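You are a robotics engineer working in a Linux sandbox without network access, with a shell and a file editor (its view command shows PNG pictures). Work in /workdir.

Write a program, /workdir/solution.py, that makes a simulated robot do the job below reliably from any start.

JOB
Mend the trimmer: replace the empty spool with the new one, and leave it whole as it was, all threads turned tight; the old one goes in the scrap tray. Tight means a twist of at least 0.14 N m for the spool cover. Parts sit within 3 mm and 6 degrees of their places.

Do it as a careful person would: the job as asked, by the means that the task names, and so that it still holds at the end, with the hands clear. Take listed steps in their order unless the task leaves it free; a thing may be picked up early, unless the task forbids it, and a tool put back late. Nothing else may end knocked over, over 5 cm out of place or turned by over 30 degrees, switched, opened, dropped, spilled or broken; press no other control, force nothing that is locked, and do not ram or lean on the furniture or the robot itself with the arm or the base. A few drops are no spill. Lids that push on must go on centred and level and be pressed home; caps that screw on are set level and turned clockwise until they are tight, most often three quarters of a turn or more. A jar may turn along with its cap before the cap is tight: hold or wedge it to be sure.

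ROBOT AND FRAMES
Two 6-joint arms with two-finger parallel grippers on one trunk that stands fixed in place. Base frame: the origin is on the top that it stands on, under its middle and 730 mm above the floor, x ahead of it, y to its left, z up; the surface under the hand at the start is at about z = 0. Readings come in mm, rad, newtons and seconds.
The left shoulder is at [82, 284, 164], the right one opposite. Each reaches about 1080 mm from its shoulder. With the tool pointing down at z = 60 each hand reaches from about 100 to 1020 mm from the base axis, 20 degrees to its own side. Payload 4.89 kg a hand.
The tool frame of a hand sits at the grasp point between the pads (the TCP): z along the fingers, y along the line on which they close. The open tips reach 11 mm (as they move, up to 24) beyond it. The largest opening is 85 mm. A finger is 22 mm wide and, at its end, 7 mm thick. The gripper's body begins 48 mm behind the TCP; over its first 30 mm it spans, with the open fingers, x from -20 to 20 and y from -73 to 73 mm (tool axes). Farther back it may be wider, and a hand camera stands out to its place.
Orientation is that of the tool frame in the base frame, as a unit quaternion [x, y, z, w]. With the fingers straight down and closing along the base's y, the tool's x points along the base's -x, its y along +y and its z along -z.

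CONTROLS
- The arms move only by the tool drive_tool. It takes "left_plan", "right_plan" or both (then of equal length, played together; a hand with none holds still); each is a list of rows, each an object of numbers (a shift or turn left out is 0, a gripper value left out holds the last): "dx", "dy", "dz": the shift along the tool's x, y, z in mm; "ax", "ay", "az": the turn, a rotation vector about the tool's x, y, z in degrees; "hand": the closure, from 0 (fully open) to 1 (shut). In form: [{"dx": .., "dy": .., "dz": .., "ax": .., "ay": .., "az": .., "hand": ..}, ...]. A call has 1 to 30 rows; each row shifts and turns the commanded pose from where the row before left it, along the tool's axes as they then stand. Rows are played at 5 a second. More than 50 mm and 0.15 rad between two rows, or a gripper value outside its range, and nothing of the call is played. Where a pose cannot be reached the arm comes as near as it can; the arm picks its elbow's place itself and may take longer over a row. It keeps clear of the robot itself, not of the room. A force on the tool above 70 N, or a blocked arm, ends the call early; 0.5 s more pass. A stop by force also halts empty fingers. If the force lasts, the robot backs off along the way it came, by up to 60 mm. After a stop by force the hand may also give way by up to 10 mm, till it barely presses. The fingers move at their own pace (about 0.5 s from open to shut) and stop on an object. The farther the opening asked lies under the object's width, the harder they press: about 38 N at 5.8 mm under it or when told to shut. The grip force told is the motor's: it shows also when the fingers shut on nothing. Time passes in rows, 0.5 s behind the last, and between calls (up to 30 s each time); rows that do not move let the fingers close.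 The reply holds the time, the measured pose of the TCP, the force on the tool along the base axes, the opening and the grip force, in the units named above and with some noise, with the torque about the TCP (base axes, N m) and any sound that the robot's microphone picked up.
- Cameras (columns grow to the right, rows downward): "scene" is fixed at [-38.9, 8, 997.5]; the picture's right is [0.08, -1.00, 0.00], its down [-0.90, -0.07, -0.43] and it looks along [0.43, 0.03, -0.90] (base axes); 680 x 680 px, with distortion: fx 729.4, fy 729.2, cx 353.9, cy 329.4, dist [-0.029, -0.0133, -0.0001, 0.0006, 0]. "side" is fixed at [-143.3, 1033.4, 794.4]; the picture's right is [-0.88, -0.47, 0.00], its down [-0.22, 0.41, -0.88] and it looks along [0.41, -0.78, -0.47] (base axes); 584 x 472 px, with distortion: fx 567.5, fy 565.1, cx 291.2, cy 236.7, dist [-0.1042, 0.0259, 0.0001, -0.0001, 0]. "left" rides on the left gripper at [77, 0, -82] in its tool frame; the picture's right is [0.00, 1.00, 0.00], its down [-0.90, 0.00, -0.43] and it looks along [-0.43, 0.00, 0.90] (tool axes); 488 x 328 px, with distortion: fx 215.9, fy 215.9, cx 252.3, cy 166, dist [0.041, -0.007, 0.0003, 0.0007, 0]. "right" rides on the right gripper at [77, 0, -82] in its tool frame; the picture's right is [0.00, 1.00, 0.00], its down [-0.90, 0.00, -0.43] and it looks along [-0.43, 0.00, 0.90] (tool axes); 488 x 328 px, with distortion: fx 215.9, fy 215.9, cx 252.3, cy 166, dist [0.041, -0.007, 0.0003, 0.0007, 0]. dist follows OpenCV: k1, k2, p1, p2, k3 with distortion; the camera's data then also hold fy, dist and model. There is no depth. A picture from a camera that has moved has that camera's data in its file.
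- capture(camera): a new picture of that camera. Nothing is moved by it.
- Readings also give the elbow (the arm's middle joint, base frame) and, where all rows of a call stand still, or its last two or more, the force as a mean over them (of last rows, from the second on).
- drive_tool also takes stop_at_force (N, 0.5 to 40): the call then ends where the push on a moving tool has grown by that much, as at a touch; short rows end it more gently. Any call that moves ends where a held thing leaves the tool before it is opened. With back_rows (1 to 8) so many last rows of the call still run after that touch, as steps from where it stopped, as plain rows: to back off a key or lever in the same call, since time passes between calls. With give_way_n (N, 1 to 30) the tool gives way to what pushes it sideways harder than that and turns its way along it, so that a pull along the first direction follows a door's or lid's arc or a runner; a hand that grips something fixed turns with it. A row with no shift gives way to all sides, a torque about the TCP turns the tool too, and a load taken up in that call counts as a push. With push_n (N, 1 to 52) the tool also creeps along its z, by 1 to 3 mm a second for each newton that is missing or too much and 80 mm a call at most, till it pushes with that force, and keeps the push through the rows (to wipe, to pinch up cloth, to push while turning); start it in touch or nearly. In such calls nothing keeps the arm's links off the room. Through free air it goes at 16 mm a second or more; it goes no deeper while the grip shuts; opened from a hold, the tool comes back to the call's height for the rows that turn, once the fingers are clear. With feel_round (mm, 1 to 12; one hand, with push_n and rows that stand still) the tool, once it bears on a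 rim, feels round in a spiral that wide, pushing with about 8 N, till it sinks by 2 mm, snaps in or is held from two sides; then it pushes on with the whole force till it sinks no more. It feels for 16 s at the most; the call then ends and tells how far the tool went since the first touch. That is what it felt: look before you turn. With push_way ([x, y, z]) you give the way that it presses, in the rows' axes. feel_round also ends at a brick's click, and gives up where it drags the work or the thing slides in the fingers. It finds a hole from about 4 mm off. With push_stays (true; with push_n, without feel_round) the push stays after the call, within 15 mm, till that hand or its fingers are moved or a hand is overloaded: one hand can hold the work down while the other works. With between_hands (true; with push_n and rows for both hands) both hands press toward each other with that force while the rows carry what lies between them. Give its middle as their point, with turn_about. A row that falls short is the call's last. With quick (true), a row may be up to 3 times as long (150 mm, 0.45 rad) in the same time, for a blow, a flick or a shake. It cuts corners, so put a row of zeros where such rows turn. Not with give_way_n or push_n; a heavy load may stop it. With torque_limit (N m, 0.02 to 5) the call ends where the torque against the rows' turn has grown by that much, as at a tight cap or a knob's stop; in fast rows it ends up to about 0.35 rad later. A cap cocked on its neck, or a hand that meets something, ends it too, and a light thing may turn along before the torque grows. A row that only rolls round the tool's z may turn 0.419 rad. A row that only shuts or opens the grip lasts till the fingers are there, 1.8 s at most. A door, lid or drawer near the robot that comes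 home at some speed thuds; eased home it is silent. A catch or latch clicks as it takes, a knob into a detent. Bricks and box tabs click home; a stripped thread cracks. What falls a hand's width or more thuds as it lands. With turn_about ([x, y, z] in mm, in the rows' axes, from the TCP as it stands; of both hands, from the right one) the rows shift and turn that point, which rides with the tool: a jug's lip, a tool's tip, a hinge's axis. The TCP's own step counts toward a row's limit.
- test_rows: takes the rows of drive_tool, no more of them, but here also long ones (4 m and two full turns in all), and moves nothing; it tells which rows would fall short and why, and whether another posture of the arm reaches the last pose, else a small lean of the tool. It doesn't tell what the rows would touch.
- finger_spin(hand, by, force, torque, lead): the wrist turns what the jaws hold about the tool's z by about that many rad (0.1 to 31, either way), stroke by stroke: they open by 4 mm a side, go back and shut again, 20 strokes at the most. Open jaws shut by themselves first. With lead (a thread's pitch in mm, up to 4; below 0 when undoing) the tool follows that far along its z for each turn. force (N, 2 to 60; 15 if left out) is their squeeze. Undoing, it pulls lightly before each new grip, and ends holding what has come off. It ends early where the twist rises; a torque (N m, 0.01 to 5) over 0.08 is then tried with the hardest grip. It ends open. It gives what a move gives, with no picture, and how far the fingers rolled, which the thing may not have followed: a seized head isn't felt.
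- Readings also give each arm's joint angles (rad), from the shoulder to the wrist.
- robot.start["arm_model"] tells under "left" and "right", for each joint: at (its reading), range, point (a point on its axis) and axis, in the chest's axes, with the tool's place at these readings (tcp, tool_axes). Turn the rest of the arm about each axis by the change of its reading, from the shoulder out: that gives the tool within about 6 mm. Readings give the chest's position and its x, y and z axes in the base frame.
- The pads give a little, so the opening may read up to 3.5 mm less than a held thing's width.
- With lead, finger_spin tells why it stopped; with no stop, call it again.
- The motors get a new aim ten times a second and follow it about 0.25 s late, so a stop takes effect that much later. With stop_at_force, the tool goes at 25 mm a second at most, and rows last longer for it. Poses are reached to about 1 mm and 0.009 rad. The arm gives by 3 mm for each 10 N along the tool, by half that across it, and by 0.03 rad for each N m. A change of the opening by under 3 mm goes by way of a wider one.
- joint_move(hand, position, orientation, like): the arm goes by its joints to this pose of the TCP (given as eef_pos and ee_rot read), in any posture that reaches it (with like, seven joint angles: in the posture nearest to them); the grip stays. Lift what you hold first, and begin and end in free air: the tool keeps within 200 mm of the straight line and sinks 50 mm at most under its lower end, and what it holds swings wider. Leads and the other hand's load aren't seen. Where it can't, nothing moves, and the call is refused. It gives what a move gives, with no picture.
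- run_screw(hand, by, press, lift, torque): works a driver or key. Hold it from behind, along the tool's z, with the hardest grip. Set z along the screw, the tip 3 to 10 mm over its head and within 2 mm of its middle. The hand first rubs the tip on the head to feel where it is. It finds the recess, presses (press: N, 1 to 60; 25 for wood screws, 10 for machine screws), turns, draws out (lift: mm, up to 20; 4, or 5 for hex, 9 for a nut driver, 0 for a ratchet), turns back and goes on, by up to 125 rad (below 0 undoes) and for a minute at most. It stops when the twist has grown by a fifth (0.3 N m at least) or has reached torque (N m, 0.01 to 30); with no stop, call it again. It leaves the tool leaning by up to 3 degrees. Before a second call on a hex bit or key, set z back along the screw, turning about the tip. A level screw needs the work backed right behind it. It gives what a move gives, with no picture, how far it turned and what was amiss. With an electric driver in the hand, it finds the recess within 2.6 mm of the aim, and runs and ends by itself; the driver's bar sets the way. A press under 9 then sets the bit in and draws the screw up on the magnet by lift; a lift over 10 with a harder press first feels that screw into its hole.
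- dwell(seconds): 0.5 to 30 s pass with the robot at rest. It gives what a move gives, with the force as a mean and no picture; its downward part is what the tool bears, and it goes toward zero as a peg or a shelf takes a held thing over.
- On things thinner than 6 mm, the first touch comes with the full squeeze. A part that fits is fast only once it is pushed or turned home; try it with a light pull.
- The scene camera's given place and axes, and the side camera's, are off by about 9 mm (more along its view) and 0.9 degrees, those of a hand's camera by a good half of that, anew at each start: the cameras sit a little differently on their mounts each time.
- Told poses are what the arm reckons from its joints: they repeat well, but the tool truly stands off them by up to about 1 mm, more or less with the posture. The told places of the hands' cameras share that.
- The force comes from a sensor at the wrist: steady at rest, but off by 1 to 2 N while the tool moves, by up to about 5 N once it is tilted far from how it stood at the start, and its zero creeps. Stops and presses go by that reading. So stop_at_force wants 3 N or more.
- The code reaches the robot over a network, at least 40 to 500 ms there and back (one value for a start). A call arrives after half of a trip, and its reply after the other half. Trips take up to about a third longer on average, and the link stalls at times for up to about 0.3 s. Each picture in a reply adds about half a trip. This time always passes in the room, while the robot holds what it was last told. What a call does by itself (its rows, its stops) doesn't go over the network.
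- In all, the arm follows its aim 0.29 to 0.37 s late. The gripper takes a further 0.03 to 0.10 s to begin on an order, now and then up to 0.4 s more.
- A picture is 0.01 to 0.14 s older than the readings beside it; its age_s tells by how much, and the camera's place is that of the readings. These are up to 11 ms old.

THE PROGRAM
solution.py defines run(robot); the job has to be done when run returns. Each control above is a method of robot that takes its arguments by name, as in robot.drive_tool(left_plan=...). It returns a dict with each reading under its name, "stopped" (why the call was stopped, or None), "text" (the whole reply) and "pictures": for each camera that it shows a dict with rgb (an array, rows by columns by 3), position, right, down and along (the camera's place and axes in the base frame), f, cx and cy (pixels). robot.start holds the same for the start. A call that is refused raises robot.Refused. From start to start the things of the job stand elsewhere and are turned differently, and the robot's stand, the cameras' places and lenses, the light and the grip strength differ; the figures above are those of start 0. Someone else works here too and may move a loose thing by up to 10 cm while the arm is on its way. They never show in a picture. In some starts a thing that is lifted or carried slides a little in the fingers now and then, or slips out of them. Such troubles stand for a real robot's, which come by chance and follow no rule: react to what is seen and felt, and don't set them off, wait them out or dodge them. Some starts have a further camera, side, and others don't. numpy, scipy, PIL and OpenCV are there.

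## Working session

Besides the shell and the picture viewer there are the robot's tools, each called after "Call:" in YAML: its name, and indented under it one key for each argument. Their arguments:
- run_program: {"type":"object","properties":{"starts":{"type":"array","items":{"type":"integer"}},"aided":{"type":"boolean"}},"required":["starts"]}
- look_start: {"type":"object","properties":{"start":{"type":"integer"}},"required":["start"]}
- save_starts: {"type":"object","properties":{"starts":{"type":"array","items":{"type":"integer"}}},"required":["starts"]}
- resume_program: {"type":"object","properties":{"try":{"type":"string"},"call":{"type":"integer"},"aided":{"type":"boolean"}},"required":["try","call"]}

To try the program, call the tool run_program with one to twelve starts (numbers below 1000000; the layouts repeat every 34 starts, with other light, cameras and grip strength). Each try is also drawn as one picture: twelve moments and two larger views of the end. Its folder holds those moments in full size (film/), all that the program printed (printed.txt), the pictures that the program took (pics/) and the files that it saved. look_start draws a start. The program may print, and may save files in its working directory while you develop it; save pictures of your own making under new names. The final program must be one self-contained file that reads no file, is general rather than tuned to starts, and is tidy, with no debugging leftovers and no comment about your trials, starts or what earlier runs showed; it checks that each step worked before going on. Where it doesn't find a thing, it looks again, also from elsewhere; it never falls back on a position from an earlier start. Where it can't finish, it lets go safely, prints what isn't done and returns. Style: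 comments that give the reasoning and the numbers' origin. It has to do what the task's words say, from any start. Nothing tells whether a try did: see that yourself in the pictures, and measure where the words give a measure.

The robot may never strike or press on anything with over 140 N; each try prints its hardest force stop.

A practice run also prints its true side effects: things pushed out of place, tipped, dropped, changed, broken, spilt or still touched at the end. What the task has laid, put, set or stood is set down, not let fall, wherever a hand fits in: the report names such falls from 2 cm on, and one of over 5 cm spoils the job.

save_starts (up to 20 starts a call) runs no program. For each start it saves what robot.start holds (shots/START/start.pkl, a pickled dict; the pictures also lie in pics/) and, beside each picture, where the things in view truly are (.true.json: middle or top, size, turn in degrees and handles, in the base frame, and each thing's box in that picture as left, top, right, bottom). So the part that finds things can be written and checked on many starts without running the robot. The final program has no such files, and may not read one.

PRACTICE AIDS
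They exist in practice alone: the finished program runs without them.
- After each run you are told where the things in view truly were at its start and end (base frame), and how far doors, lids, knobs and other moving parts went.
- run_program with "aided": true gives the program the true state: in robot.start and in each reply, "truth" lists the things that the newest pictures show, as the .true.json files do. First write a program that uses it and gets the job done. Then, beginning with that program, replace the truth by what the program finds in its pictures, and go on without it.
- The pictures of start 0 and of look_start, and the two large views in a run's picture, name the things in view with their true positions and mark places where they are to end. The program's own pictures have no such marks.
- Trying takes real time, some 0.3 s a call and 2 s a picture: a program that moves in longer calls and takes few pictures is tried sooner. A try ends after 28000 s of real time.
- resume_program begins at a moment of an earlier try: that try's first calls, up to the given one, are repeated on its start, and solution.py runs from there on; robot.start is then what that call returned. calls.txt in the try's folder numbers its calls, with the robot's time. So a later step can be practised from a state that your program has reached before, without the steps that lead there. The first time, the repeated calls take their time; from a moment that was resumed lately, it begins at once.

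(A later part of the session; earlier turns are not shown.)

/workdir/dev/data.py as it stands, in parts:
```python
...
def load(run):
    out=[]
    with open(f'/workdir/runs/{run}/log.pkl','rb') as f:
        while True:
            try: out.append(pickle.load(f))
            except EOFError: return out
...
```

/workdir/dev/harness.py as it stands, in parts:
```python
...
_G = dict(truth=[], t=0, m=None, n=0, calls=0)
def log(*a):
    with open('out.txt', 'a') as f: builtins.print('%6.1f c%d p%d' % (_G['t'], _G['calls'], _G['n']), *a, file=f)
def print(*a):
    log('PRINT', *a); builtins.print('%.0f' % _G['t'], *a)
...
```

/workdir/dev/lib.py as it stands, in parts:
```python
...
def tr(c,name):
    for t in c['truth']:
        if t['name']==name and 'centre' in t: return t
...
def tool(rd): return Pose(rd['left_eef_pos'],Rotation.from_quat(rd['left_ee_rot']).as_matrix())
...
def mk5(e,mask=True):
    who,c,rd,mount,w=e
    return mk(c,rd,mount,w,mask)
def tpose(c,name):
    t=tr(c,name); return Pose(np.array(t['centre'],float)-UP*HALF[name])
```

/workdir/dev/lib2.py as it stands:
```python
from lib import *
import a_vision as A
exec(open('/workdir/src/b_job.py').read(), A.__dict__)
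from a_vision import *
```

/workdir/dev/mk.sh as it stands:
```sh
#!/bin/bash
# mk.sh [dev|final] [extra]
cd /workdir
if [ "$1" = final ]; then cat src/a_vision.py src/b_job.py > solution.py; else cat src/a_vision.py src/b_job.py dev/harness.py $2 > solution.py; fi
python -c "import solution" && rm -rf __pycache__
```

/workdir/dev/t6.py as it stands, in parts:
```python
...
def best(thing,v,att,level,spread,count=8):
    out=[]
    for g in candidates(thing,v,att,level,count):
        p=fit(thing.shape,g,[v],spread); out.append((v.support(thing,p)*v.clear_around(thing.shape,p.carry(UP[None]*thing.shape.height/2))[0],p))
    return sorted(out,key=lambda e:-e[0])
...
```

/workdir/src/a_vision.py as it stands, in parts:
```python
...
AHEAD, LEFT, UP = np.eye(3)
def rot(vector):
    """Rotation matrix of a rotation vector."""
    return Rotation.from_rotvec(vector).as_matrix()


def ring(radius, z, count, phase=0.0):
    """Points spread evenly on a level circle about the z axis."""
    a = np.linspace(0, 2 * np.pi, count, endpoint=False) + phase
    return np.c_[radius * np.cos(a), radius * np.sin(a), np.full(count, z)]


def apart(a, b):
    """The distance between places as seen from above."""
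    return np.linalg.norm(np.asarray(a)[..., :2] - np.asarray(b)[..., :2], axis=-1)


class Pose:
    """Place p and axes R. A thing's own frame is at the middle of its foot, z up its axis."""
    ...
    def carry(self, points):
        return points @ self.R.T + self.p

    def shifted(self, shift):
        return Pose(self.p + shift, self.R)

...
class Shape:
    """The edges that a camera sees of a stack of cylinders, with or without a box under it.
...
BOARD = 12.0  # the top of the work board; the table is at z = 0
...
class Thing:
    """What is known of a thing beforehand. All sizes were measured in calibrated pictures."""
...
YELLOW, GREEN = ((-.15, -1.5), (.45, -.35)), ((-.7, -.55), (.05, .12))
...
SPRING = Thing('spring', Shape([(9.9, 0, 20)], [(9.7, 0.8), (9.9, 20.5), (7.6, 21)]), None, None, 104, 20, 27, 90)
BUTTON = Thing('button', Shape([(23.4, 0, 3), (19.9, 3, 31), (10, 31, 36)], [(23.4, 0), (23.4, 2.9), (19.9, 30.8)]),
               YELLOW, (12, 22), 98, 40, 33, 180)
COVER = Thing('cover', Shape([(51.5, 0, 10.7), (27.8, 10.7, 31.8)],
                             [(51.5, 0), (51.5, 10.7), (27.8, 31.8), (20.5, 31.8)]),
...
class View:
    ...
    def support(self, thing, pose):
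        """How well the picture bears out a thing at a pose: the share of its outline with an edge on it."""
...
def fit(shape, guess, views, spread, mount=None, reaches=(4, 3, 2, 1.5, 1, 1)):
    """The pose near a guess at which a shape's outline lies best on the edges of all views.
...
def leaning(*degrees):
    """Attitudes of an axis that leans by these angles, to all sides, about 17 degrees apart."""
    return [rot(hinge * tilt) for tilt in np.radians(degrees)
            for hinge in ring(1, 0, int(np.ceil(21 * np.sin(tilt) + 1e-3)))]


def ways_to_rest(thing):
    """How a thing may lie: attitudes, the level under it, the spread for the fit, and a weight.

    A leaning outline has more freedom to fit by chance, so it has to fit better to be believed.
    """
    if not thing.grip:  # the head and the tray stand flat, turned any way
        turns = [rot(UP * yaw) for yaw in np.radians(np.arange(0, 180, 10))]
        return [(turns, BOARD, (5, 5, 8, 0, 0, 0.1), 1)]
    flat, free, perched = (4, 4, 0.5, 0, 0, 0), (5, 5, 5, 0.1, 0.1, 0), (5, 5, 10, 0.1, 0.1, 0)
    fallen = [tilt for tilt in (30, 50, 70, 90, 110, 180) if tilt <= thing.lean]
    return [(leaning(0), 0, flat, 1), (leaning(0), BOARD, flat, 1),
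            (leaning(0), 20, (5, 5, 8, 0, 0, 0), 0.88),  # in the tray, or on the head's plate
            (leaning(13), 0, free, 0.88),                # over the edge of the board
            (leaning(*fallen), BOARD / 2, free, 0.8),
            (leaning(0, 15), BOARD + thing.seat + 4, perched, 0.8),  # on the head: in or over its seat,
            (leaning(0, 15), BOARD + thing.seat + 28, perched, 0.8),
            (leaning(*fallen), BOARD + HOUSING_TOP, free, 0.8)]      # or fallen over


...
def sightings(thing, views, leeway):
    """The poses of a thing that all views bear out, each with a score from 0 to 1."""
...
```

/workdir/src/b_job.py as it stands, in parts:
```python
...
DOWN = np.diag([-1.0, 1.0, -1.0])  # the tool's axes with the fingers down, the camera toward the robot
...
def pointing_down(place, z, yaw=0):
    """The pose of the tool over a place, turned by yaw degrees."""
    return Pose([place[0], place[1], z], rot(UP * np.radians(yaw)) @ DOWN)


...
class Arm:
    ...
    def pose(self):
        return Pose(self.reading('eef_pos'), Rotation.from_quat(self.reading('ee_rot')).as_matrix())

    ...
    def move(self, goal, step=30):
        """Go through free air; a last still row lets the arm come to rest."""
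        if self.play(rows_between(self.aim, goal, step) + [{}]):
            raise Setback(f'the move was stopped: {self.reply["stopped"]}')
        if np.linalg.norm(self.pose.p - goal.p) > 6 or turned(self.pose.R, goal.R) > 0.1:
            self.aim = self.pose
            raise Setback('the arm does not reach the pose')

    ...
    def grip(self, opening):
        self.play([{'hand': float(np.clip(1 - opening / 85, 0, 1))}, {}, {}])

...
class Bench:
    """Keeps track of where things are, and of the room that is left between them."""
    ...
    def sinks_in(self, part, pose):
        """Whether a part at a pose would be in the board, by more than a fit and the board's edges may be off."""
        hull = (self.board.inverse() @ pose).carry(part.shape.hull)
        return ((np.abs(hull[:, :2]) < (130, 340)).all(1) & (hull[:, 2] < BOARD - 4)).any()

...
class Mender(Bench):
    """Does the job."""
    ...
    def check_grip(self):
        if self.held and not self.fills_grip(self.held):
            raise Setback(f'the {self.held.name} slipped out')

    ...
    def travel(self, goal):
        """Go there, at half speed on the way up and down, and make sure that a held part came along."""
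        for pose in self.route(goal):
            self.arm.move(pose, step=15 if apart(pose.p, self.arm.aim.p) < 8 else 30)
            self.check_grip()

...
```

View /workdir/view/a.png

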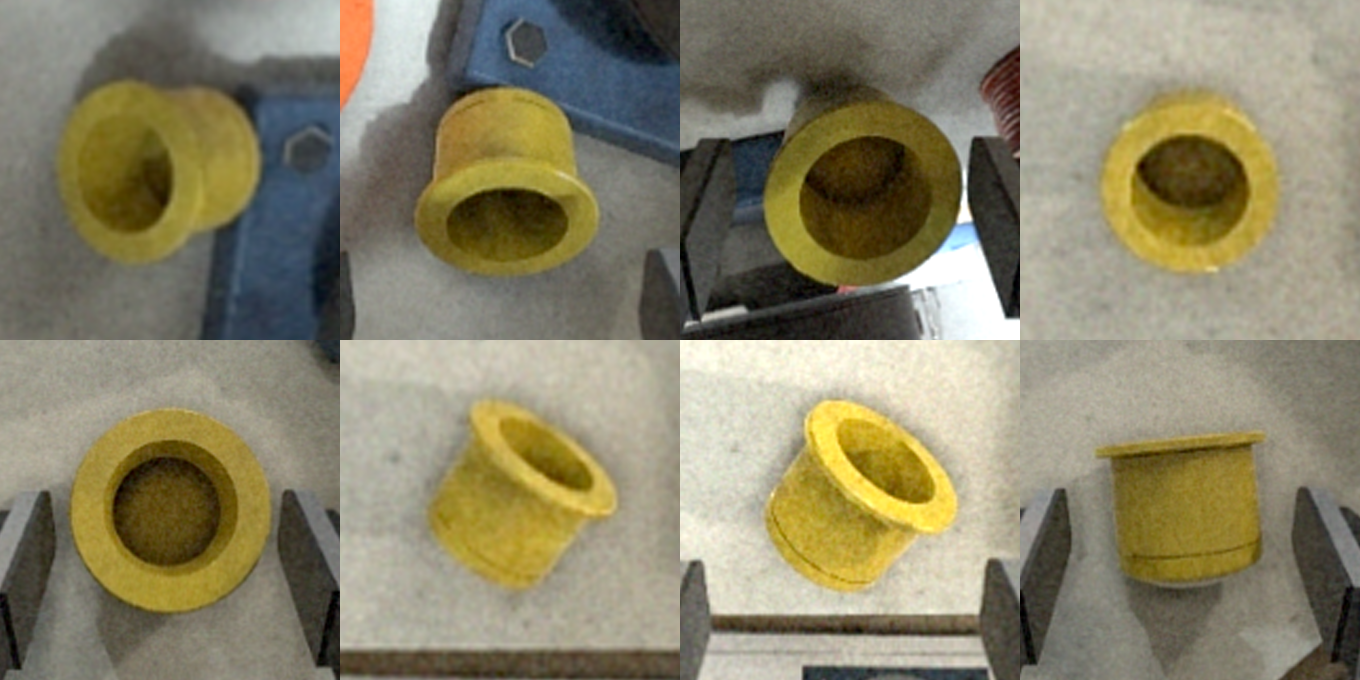

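```bash
cd /workdir/dev; export OMP_NUM_THREADS=1 OPENBLAS_NUM_THREADS=1; cat > u12.py <<'E'
from lib2 import *
L=load('027_start49')
def true_pose(k):
    t=tr(L[k][1],'bump button'); return np.array(t['centre'],float),np.radians(t['tilt'])
groups=[(10,11,46,47),(69,70,71,72),(73,74,75,106,107),(108,109,110,111)]
V=[[mk5(L[k]) for k in g] for g in groups]
L2=load('027_start48'); ks=[k for k,e in enumerate(L2) if e[0] in('pick_up','take_loose','seen_in_seat') and tr(e[1],'bump button') and apart(tr(e[1],'bump button')['centre'],e[2]['left_eef_pos'])<5][:2]
def shape(rt,zt,ri,seam):
    return Shape([(23.4,0,3),(19.9,3,31),(rt,31,zt)],[(23.4,0),(23.4,2.9),(ri,0),(rt,zt)]+[(19.9,30.8)]*seam)
sh=shape(18.5,37,15.5,1); P=[]
for g,vs in zip(groups,V):
    c,t=true_pose(g[1]); best=max((fit(sh,Pose(c-R[:,2]*19,R),vs,(3,3,3,.1,.1,0),reaches=(5,4,3,2,1.5,1)) for R in [rot(h*t) for h in ring(1,0,24 if .1<t<3 else 1)]),key=lambda p:sum(v.support(Thing('x',sh),p) for v in vs))
    P.append(best); print(best.carry(UP*19)-c,np.degrees(best.tilt),np.degrees(t))
for k in ks: V.append([mk5(L2[k])]); P.append(tpose(L2[k][1],'bump button'))
def ev(sh):
    out=[]
    for vs,p in zip(V,P):
        q=fit(sh,p,vs,(2,2,2,.05,.05,0)); out.append(np.mean([v.support(Thing('x',sh),q) for v in vs]))
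    return np.array(out)
print('old',ev(BUTTON.shape))
for ri in(14.5,15,15.5,16,16.5): print('ri',ri,ev(shape(18.5,37,ri,1)))
for rt,zt in((19.9,36),(19.5,38),(19,37),(19,35),(18,38),(18,36),(17,38),(17,36),(15,37),(13,37)):
    print(rt,zt,ev(shape(rt,zt,15.5,1)),ev(shape(rt,zt,15.5,0)))
E
timeout 500 python u12.py
```

```text
[-1.65 -0.7  -0.85] 127.54949400388485 129.0
[-0.33 -0.56  0.03] 178.42494371738937 180.0
[-1.12 -0.86 -1.46] 98.97595516705489 99.0
[-1.62 -0.69 -1.26] 4.8609135300135575 0.0
old [0.62 0.69 0.51 0.71 0.64 0.69]
ri 14.5 [0.55 0.61 0.5  0.55 0.38 0.39]
ri 15 [0.58 0.68 0.52 0.55 0.38 0.39]
ri 15.5 [0.61 0.75 0.53 0.55 0.38 0.39]
ri 16 [0.61 0.72 0.53 0.55 0.38 0.39]
ri 16.5 [0.57 0.63 0.53 0.55 0.38 0.39]
19.9 36 [0.6  0.72 0.5  0.48 0.44 0.42] [0.6  0.69 0.48 0.59 0.43 0.46]
19.5 38 [0.6  0.72 0.5  0.47 0.43 0.41] [0.59 0.69 0.49 0.54 0.42 0.43]
19 37 [0.61 0.74 0.51 0.51 0.39 0.39] [0.61 0.71 0.49 0.58 0.44 0.45]
19 35 [0.66 0.75 0.53 0.6  0.53 0.42] [0.68 0.72 0.53 0.68 0.43 0.48]
18 38 [0.62 0.74 0.52 0.53 0.42 0.43] [0.63 0.72 0.49 0.59 0.37 0.43]
18 36 [0.66 0.74 0.53 0.57 0.5  0.39] [0.68 0.74 0.51 0.63 0.49 0.44]
17 38 [0.65 0.73 0.5  0.56 0.44 0.41] [0.65 0.74 0.48 0.6  0.46 0.47]
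17 36 [0.68 0.73 0.54 0.59 0.58 0.47] [0.69 0.74 0.55 0.6  0.52 0.44]
15 37 [0.66 0.73 0.55 0.56 0.61 0.51] [0.67 0.74 0.54 0.56 0.56 0.51]
13 37 [0.66 0.73 0.55 0.55 0.55 0.62] [0.66 0.74 0.53 0.53 0.48 0.58]
```

```bash
cd /workdir && python - <<'E'
def rep(t,a,b):
    assert t.count(a)==1,(a,t.count(a)); return t.replace(a,b)
a=open('src/a_vision.py').read()
a=rep(a,"""Shape([(23.4, 0, 3), (19.9, 3, 31), (10, 31, 36)], [(23.4, 0), (23.4, 2.9), (19.9, 30.8)]),
               YELLOW""","""Shape([(23.4, 0, 3), (19.9, 3, 31), (10, 31, 36)],
                               [(23.4, 0), (15.7, 0), (23.4, 2.9), (19.9, 30.8)]),
               YELLOW""")
a=rep(a,"(30, 50, 70, 90, 110, 180)","(30, 50, 70, 90, 105, 130, 155, 180)")
a=rep(a,"            (leaning(*fallen), BOARD / 2, free, 0.8),\n","            *((leaning(tilt), BOARD - 3, free, 0.8) for tilt in fallen),\n")
open('src/a_vision.py','w').write(a)
E
cd dev; export OMP_NUM_THREADS=1 OPENBLAS_NUM_THREADS=1; cat > u13.py <<'E'
from lib2 import *
class FA: base=np.array([60,420,164.])
L=load('027_start49')
b=Bench(FA); b.head=Pose([360,80,12]); b.board=Pose([365,80,0])
for g in [(10,11),(12,13),(14,15),(44,45,46),(69,70),(73,74),(73,74,75),(76,77),(78,79),(104,105),(108,109)]:
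    vs=[mk5(L[k]) for k in g]; t=tr(L[g[-1]][1],'bump button'); c=np.array(t['centre'],float); t0=time.process_time()
    R=sorted(sightings(BUTTON,vs,partial(b.leeway,BUTTON,c,150)),key=lambda e:-e[0]); R=[(s,p) for s,p in R if not b.sinks_in(BUTTON,p)]
    good=lambda p:abs(np.degrees(p.tilt)-t['tilt'])<10 and np.linalg.norm(p.carry(UP*19)-c)<5
    print(g,t['tilt'],'T %.2f'%max([s for s,p in R if good(p)]+[0]),'F %.2f'%max([s for s,p in R if not good(p)]+[0]),'%.1fs'%(time.process_time()-t0))
E
timeout 500 python u13.py
```

```text
(10, 11) 129 T 0.53 F 0.39 0.7s
(12, 13) 129 T 0.39 F 0.35 0.7s
(14, 15) 129 T 0.48 F 0.34 0.7s
(44, 45, 46) 129 T 0.50 F 0.31 0.9s
(69, 70) 180 T 0.53 F 0.43 0.7s
(73, 74) 99 T 0.51 F 0.29 0.7s
(73, 74, 75) 99 T 0.51 F 0.28 0.9s
(76, 77) 99 T 0.50 F 0.30 0.7s
(78, 79) 99 T 0.52 F 0.36 0.7s
(104, 105) 99 T 0.49 F 0.27 0.7s
(108, 109) 0 T 0.71 F 0.37 0.7s
```

```bash
cd /workdir && cat > dev/toss.py <<'E'

# ---- emulated tumbling slip-outs (practice only)
import random
_lower = Mender.lower
def _lower2(m, tool, free):
    if 'drops' not in _G:
        st = m.robot.start
        rnd = _G['rnd'] = random.Random(str(st['left_eef_pos']) + str(st['pictures']['left']['rgb'].sum()))
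        _G['drops'] = {n: rnd.choice([0, 0, 0, 1]) for n in ('button', 'spring')}
    rnd = _G['rnd']
    if m.held.name in _G['drops']:
        _G['drops'][m.held.name] -= 1
        if _G['drops'][m.held.name] < 0:
            del _G['drops'][m.held.name]
            over = apart(tool.p, m.head.p) < 30
            p = tool.p + np.array([rnd.uniform(-15, 15), rnd.uniform(-15, 15), 0]) * (1 if over else 0)
            a = rnd.uniform(0, 6.28); lean = rnd.uniform(.5, .75)
            at = Pose([p[0], p[1], 200 if over else 115], rot(np.array([np.cos(a), np.sin(a), 0]) * lean) @ DOWN)
            m.travel(pointing_down(p, 215)); m.arm.move(at.shifted(UP * (215 - at.p[2]))); m.arm.move(at)
            log('DROP', m.held.name, 'from', m.arm.pose.p)
            m.arm.grip(m.held.width + 20); m.arm.grip(0); m.check_grip()
    return _lower(m, tool, free)
Mender.lower = _lower2
E
dev/mk.sh dev dev/toss.py && echo built
```

```text
built
```

Call:
run_program:
  starts: [55,56,57,58,59]
  aided: true

```text
start 55: the program crashed; ended at 169 s after 82 calls; force stops 0; side effects: none; picture: runs/028_start55/film.png
truly, at the start (base frame, mm): new spool middle [197.0, -129.0, 30.0], turned -44.0 degrees; bump button middle [360.0, 30.0, 129.0], turned -90.0 degrees; spool cover middle [360.0, 30.0, 107.0], turned -90.0 degrees; scrap tray top [367.0, -130.0, 16.0], turned -159.0 degrees; leaflet middle [615.0, 30.0, 133.0], turned -90.0 degrees; grease tin middle [670.0, -390.0, 31.0], turned -90.0 degrees; hand cleaner tin middle [660.0, -510.0, 50.0], turned -90.0 degrees; trimmer head middle [395.0, 30.0, 72.0], turned -90.0 degrees; scrap tray middle [367.0, -130.0, 27.0], turned 21.0 degrees; cream work board middle [365.0, 30.0, 6.0], turned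 -90.0 degrees; blue t-shirt middle [333.0, -552.0, 48.0], its own corners (two of the hem, then the upper outer ends) [[427.0, -544.0, 8.0], [323.0, -571.0, 6.0], [414.0, -423.0, 16.0], [403.0, -612.0, 5.0]], the middle of its top edge [223.0, -520.0, 9.0], 12% lying open; washing basket middle [325.0, -530.0, 43.0], turned -90.0 degrees; grinding paste tin middle [630.0, -620.0, 24.0], turned -90.0 degrees
truly, at the end (base frame, mm): new spool middle [197.0, -129.0, 30.0], turned -44.0 degrees; coil spring middle [360.0, 30.0, 127.0], turned -90.0 degrees; bump button middle [511.0, 251.0, 30.0], turned -140.0 degrees; spool cover middle [366.0, 197.0, 28.0], turned 90.0 degrees; empty spool middle [360.0, 30.0, 93.0], turned -90.0 degrees; scrap tray top [367.0, -130.0, 16.0], turned -159.0 degrees; trimmer head middle [395.0, 30.0, 72.0], turned -90.0 degrees; leaflet middle [615.0, 30.0, 133.0], turned -90.0 degrees; cream work board middle [365.0, 30.0, 6.0], turned -90.0 degrees; scrap tray middle [367.0, -130.0, 27.0], turned 21.0 degrees
148 take the button off: the button slipped out
Traceback (most recent call last):
  File "solution.py", line 1201, in run
    _run(_Proxy(robot))
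    ~~~~^^^^^^^^^^^^^^^
  File "solution.py", line 1132, in run
    undone = mender.mend()
  File "solution.py", line 1122, in mend
    steps[0][1]()
    ~~~~~~~~~~~^^
  File "solution.py", line 1017, in take_off
    self.take(part)
    ~~~~~~~~~^^^^^^
  File "solution.py", line 950, in take
    self.take_loose(part)
    ~~~~~~~~~~~~~~~^^^^^^
  File "solution.py", line 937, in take_loose
    self.pick_up(part, views)
    ~~~~~~~~~~~~^^^^^^^^^^^^^
  File "solution.py", line 924, in pick_up
    pose = self.find(part, views + [self.look()], part.middle(pose), 20)
  File "solution.py", line 631, in find
    for score, pose in sightings(thing, views, partial(self.leeway, thing, around, within)) if views else ():
                       ~~~~~~~~~^^^^^^^^^^^^^^^^^^^^^^^^^^^^^^^^^^^^^^^^^^^^^^^^^^^^^^^^^^^
  File "solution.py", line 1173, in sightings
    t0 = _time.process_time(); out = sorted(_sightings(thing, views, leeway), key=lambda e: -e[0])
                                     ~~~~~~^^^^^^^^^^^^^^^^^^^^^^^^^^^^^^^^^^^^^^^^^^^^^^^^^^^^^^^
  File "solution.py", line 404, in sightings
    for guess in candidates(thing, views[-1], attitudes, level, leeway):
                 ~~~~~~~~~~^^^^^^^^^^^^^^^^^^^^^^^^^^^^^^^^^^^^^^^^^^^^
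  File "solution.py", line 344, in candidates
    tiles = tiles[(sample(cv2.blur(np.float32(wanted), (window, window)), tiles) > 0.05)
                          ~~~~~~~~^^^^^^^^^^^^^^^^^^^^^^^^^^^^^^^^^^^^^^
cv2.error: OpenCV(4.12.0) /io/opencv/modules/imgproc/src/filter.dispatch.cpp:145: error: (-215:Assertion failed) 0 <= anchor.x && anchor.x < ksize.width && 0 <= anchor.y && anchor.y < ksize.height in function 'init'

start 56: the program crashed; ended at 376 s after 239 calls; force stops 0; side effects: none; picture: runs/028_start56/film.png
truly, at the start (base frame, mm): new spool middle [219.0, 8.0, 34.0], turned -160.0 degrees; bump button middle [360.0, 130.0, 129.0], turned -90.0 degrees; spool cover middle [360.0, 130.0, 107.0], turned -90.0 degrees; scrap tray top [425.0, -145.0, 16.0], turned 90.0 degrees; leaflet middle [627.0, 80.0, 133.0], turned -91.0 degrees; scrap tray middle [425.0, -145.0, 27.0], turned -90.0 degrees; grease tin middle [670.0, -290.0, 31.0], turned -90.0 degrees; trimmer head middle [395.0, 130.0, 72.0], turned -90.0 degrees; cream work board middle [365.0, 130.0, 6.0], turned -90.0 degrees; hand cleaner tin middle [660.0, -410.0, 50.0], turned -90.0 degrees
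truly, at the end (base frame, mm): new spool middle [359.0, 130.0, 93.0], turned 144.0 degrees; coil spring middle [175.0, 125.0, 10.0], turned -62.0 degrees; bump button middle [336.0, -14.0, 31.0], turned -90.0 degrees; spool cover middle [410.0, 291.0, 28.0], turned 94.0 degrees; empty spool middle [427.0, -146.0, 39.0], turned -90.0 degrees; scrap tray top [425.0, -145.0, 16.0], turned 90.0 degrees; trimmer head middle [395.0, 130.0, 72.0], turned -90.0 degrees; cream work board middle [365.0, 130.0, 6.0], turned -90.0 degrees; scrap tray middle [425.0, -145.0, 27.0], turned -90.0 degrees
333 put the spring on: the spring slipped out
Traceback (most recent call last):
  File "solution.py", line 1201, in run
    _run(_Proxy(robot))
    ~~~~^^^^^^^^^^^^^^^
  File "solution.py", line 1132, in run
    undone = mender.mend()
  File "solution.py", line 1122, in mend
    steps[0][1]()
    ~~~~~~~~~~~^^
  File "solution.py", line 1034, in put_on
    self.take(part)
    ~~~~~~~~~^^^^^^
  File "solution.py", line 950, in take
    self.take_loose(part)
    ~~~~~~~~~~~~~~~^^^^^^
  File "solution.py", line 937, in take_loose
    self.pick_up(part, views)
    ~~~~~~~~~~~~^^^^^^^^^^^^^
  File "solution.py", line 924, in pick_up
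    pose = self.find(part, views + [self.look()], part.middle(pose), 20)
  File "solution.py", line 631, in find
    for score, pose in sightings(thing, views, partial(self.leeway, thing, around, within)) if views else ():
                       ~~~~~~~~~^^^^^^^^^^^^^^^^^^^^^^^^^^^^^^^^^^^^^^^^^^^^^^^^^^^^^^^^^^^
  File "solution.py", line 1173, in sightings
    t0 = _time.process_time(); out = sorted(_sightings(thing, views, leeway), key=lambda e: -e[0])
                                     ~~~~~~^^^^^^^^^^^^^^^^^^^^^^^^^^^^^^^^^^^^^^^^^^^^^^^^^^^^^^^
  File "solution.py", line 404, in sightings
    for guess in candidates(thing, views[-1], attitudes, level, leeway):
                 ~~~~~~~~~~^^^^^^^^^^^^^^^^^^^^^^^^^^^^^^^^^^^^^^^^^^^^
  File "solution.py", line 344, in candidates
    tiles = tiles[(sample(cv2.blur(np.float32(wanted), (window, window)), tiles) > 0.05)
                          ~~~~~~~~^^^^^^^^^^^^^^^^^^^^^^^^^^^^^^^^^^^^^^
cv2.error: OpenCV(4.12.0) /io/opencv/modules/imgproc/src/filter.dispatch.cpp:145: error: (-215:Assertion failed) 0 <= anchor.x && anchor.x < ksize.width && 0 <= anchor.y && anchor.y < ksize.height in function 'init'

start 57: the program ran to its end; ended at 687 s after 417 calls; force stops 0; side effects: none; picture: runs/028_start57/film.png
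truly, at the start (base frame, mm): new spool middle [273.0, 9.0, 35.0], turned 89.0 degrees; bump button middle [360.0, 130.0, 129.0], turned -90.0 degrees; spool cover middle [360.0, 130.0, 107.0], turned -90.0 degrees; scrap tray top [425.0, -145.0, 16.0], turned 90.0 degrees; leaflet middle [620.0, 118.0, 133.0], turned -90.0 degrees; scrap tray middle [425.0, -145.0, 27.0], turned -90.0 degrees; grease tin middle [670.0, -290.0, 31.0], turned -90.0 degrees; hand cleaner tin middle [660.0, -410.0, 50.0], turned -90.0 degrees; trimmer head middle [395.0, 130.0, 72.0], turned -90.0 degrees; blue t-shirt middle [333.0, -453.0, 48.0], its own corners (two of the hem, then the upper outer ends) [[427.0, -444.0, 8.0], [323.0, -472.0, 6.0], [414.0, -324.0, 16.0], [402.0, -512.0, 5.0]], the middle of its top edge [223.0, -420.0, 9.0], 12% lying open; washing basket middle [325.0, -430.0, 43.0], turned -90.0 degrees; cream work board middle [365.0, 130.0, 6.0], turned -90.0 degrees
truly, at the end (base frame, mm): new spool middle [361.0, 131.0, 93.0], turned 89.0 degrees; bump button middle [361.0, 131.0, 129.0], turned 135.0 degrees; spool cover middle [360.0, 131.0, 107.0], turned -91.0 degrees; empty spool middle [426.0, -144.0, 39.0], turned -101.0 degrees; scrap tray top [425.0, -145.0, 16.0], turned 90.0 degrees; scrap tray middle [425.0, -145.0, 27.0], turned -90.0 degrees; leaflet middle [620.0, 118.0, 133.0], turned -90.0 degrees; trimmer head middle [395.0, 130.0, 72.0], turned -90.0 degrees; grease tin middle [670.0, -290.0, 31.0], turned -90.0 degrees; blue t-shirt middle [333.0, -453.0, 48.0], its own corners (two of the hem, then the upper outer ends) [[427.0, -444.0, 8.0], [323.0, -472.0, 6.0], [414.0, -324.0, 16.0], [402.0, -512.0, 5.0]], the middle of its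 top edge [223.0, -420.0, 9.0], 12% lying open; washing basket middle [325.0, -430.0, 43.0], turned -90.0 degrees; cream work board middle [365.0, 130.0, 6.0], turned -90.0 degrees
157 take the button off: the button slipped out
216 take the button off: the button was askew in the hand, and is set down for a new grip
290 take the spring off: the spring slipped out
687 The trimmer is mended.

start 58: the program ran to its end; ended at 1375 s after 785 calls; force stops 0; side effects: none; picture: runs/028_start58/film.png
truly, at the start (base frame, mm): new spool middle [209.0, -57.0, 32.0], turned -94.0 degrees; bump button middle [360.0, 130.0, 129.0], turned -90.0 degrees; spool cover middle [360.0, 130.0, 107.0], turned -90.0 degrees; scrap tray top [425.0, -145.0, 16.0], turned 90.0 degrees; leaflet middle [620.0, 210.0, 133.0], turned -91.0 degrees; scrap tray middle [425.0, -145.0, 27.0], turned -90.0 degrees; trimmer head middle [395.0, 130.0, 72.0], turned -90.0 degrees; cream work board middle [365.0, 130.0, 6.0], turned -90.0 degrees
truly, at the end (base frame, mm): new spool middle [360.0, 131.0, 93.0], turned -94.0 degrees; bump button middle [360.0, 131.0, 129.0], turned -91.0 degrees; spool cover middle [359.0, 130.0, 107.0], turned -91.0 degrees; empty spool middle [426.0, -145.0, 39.0], turned -90.0 degrees; scrap tray top [425.0, -145.0, 16.0], turned 90.0 degrees; scrap tray middle [425.0, -145.0, 27.0], turned -90.0 degrees; trimmer head middle [394.0, 130.0, 72.0], turned -90.0 degrees; grease tin middle [670.0, -290.0, 31.0], turned -90.0 degrees; cream work board middle [365.0, 130.0, 6.0], turned -90.0 degrees; blue t-shirt middle [333.0, -453.0, 48.0], its own corners (two of the hem, then the upper outer ends) [[427.0, -444.0, 8.0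], [323.0, -472.0, 6.0], [414.0, -324.0, 16.0], [402.0, -512.0, 5.0]], the middle of its top edge [223.0, -420.0, 9.0], 12% lying open; washing basket middle [325.0, -430.0, 43.0], turned -90.0 degrees; hand cleaner tin middle [660.0, -410.0, 50.0], turned -90.0 degrees
172 take the button off: the button slipped out
263 take the spring off: the spring slipped out
435 put the new spool on: the new spool was askew in the hand, and is set down for a new grip
605 put the spring on: the spring does not go home, and is set down for a new grip
686 put the spring on: the spring does not go home, and is set down for a new grip
745 put the spring on: the spring was askew in the hand, and is set down for a new grip
815 put the spring on: the spring was askew in the hand, and is set down for a new grip
852 put the spring on: the spring is not between the fingers
902 put the spring on: the fingers did not close on the spring
1002 put the spring on: the spring is not to be seen
1041 put the spring on: the fingers did not close on the spring
1110 put the spring on: the spring was askew in the hand, and is set down for a new grip
1375 The trimmer is mended.

start 59: the program ran to its end; ended at 724 s after 432 calls; force stops 0; side effects: none; picture: runs/028_start59/film.png
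truly, at the start (base frame, mm): new spool middle [231.0, -23.0, 35.0], turned -18.0 degrees; bump button middle [360.0, 130.0, 129.0], turned -90.0 degrees; spool cover middle [360.0, 130.0, 107.0], turned -90.0 degrees; scrap tray top [425.0, -145.0, 16.0], turned 90.0 degrees; leaflet middle [615.0, 130.0, 133.0], turned -90.0 degrees; trimmer head middle [395.0, 130.0, 72.0], turned -90.0 degrees; cream work board middle [365.0, 130.0, 6.0], turned -90.0 degrees; scrap tray middle [425.0, -145.0, 27.0], turned -90.0 degrees
truly, at the end (base frame, mm): new spool middle [360.0, 129.0, 93.0], turned -18.0 degrees; bump button middle [360.0, 128.0, 129.0], turned -79.0 degrees; spool cover middle [360.0, 129.0, 107.0], turned -92.0 degrees; empty spool middle [427.0, -149.0, 39.0], turned -90.0 degrees; scrap tray top [425.0, -145.0, 16.0], turned 90.0 degrees; scrap tray middle [425.0, -145.0, 27.0], turned -90.0 degrees; trimmer head middle [395.0, 129.0, 72.0], turned -90.0 degrees; grease tin middle [670.0, -290.0, 31.0], turned -90.0 degrees; leaflet middle [615.0, 130.0, 133.0], turned -90.0 degrees; cream work board middle [365.0, 130.0, 6.0], turned -90.0 degrees; blue t-shirt middle [333.0, -453.0, 48.0], its own corners (two of the hem, then the upper outer ends) [[427.0, -444.0, 8.0], [323.0, -472.0, 6.0], [414.0, -324.0, 16.0], [402.0, -512.0, 5.0]], the middle of its top edge [223.0, -420.0, 9.0], 12% lying open; washing basket middle [325.0, -430.0, 43.0], turned -90.0 degrees; hand cleaner tin middle [660.0, -410.0, 50.0], turned -90.0 degrees
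152 take the button off: the button slipped out
239 take the spring off: the spring slipped out
311 take the spring off: the spring was askew in the hand, and is set down for a new grip
724 The trimmer is mended.
```

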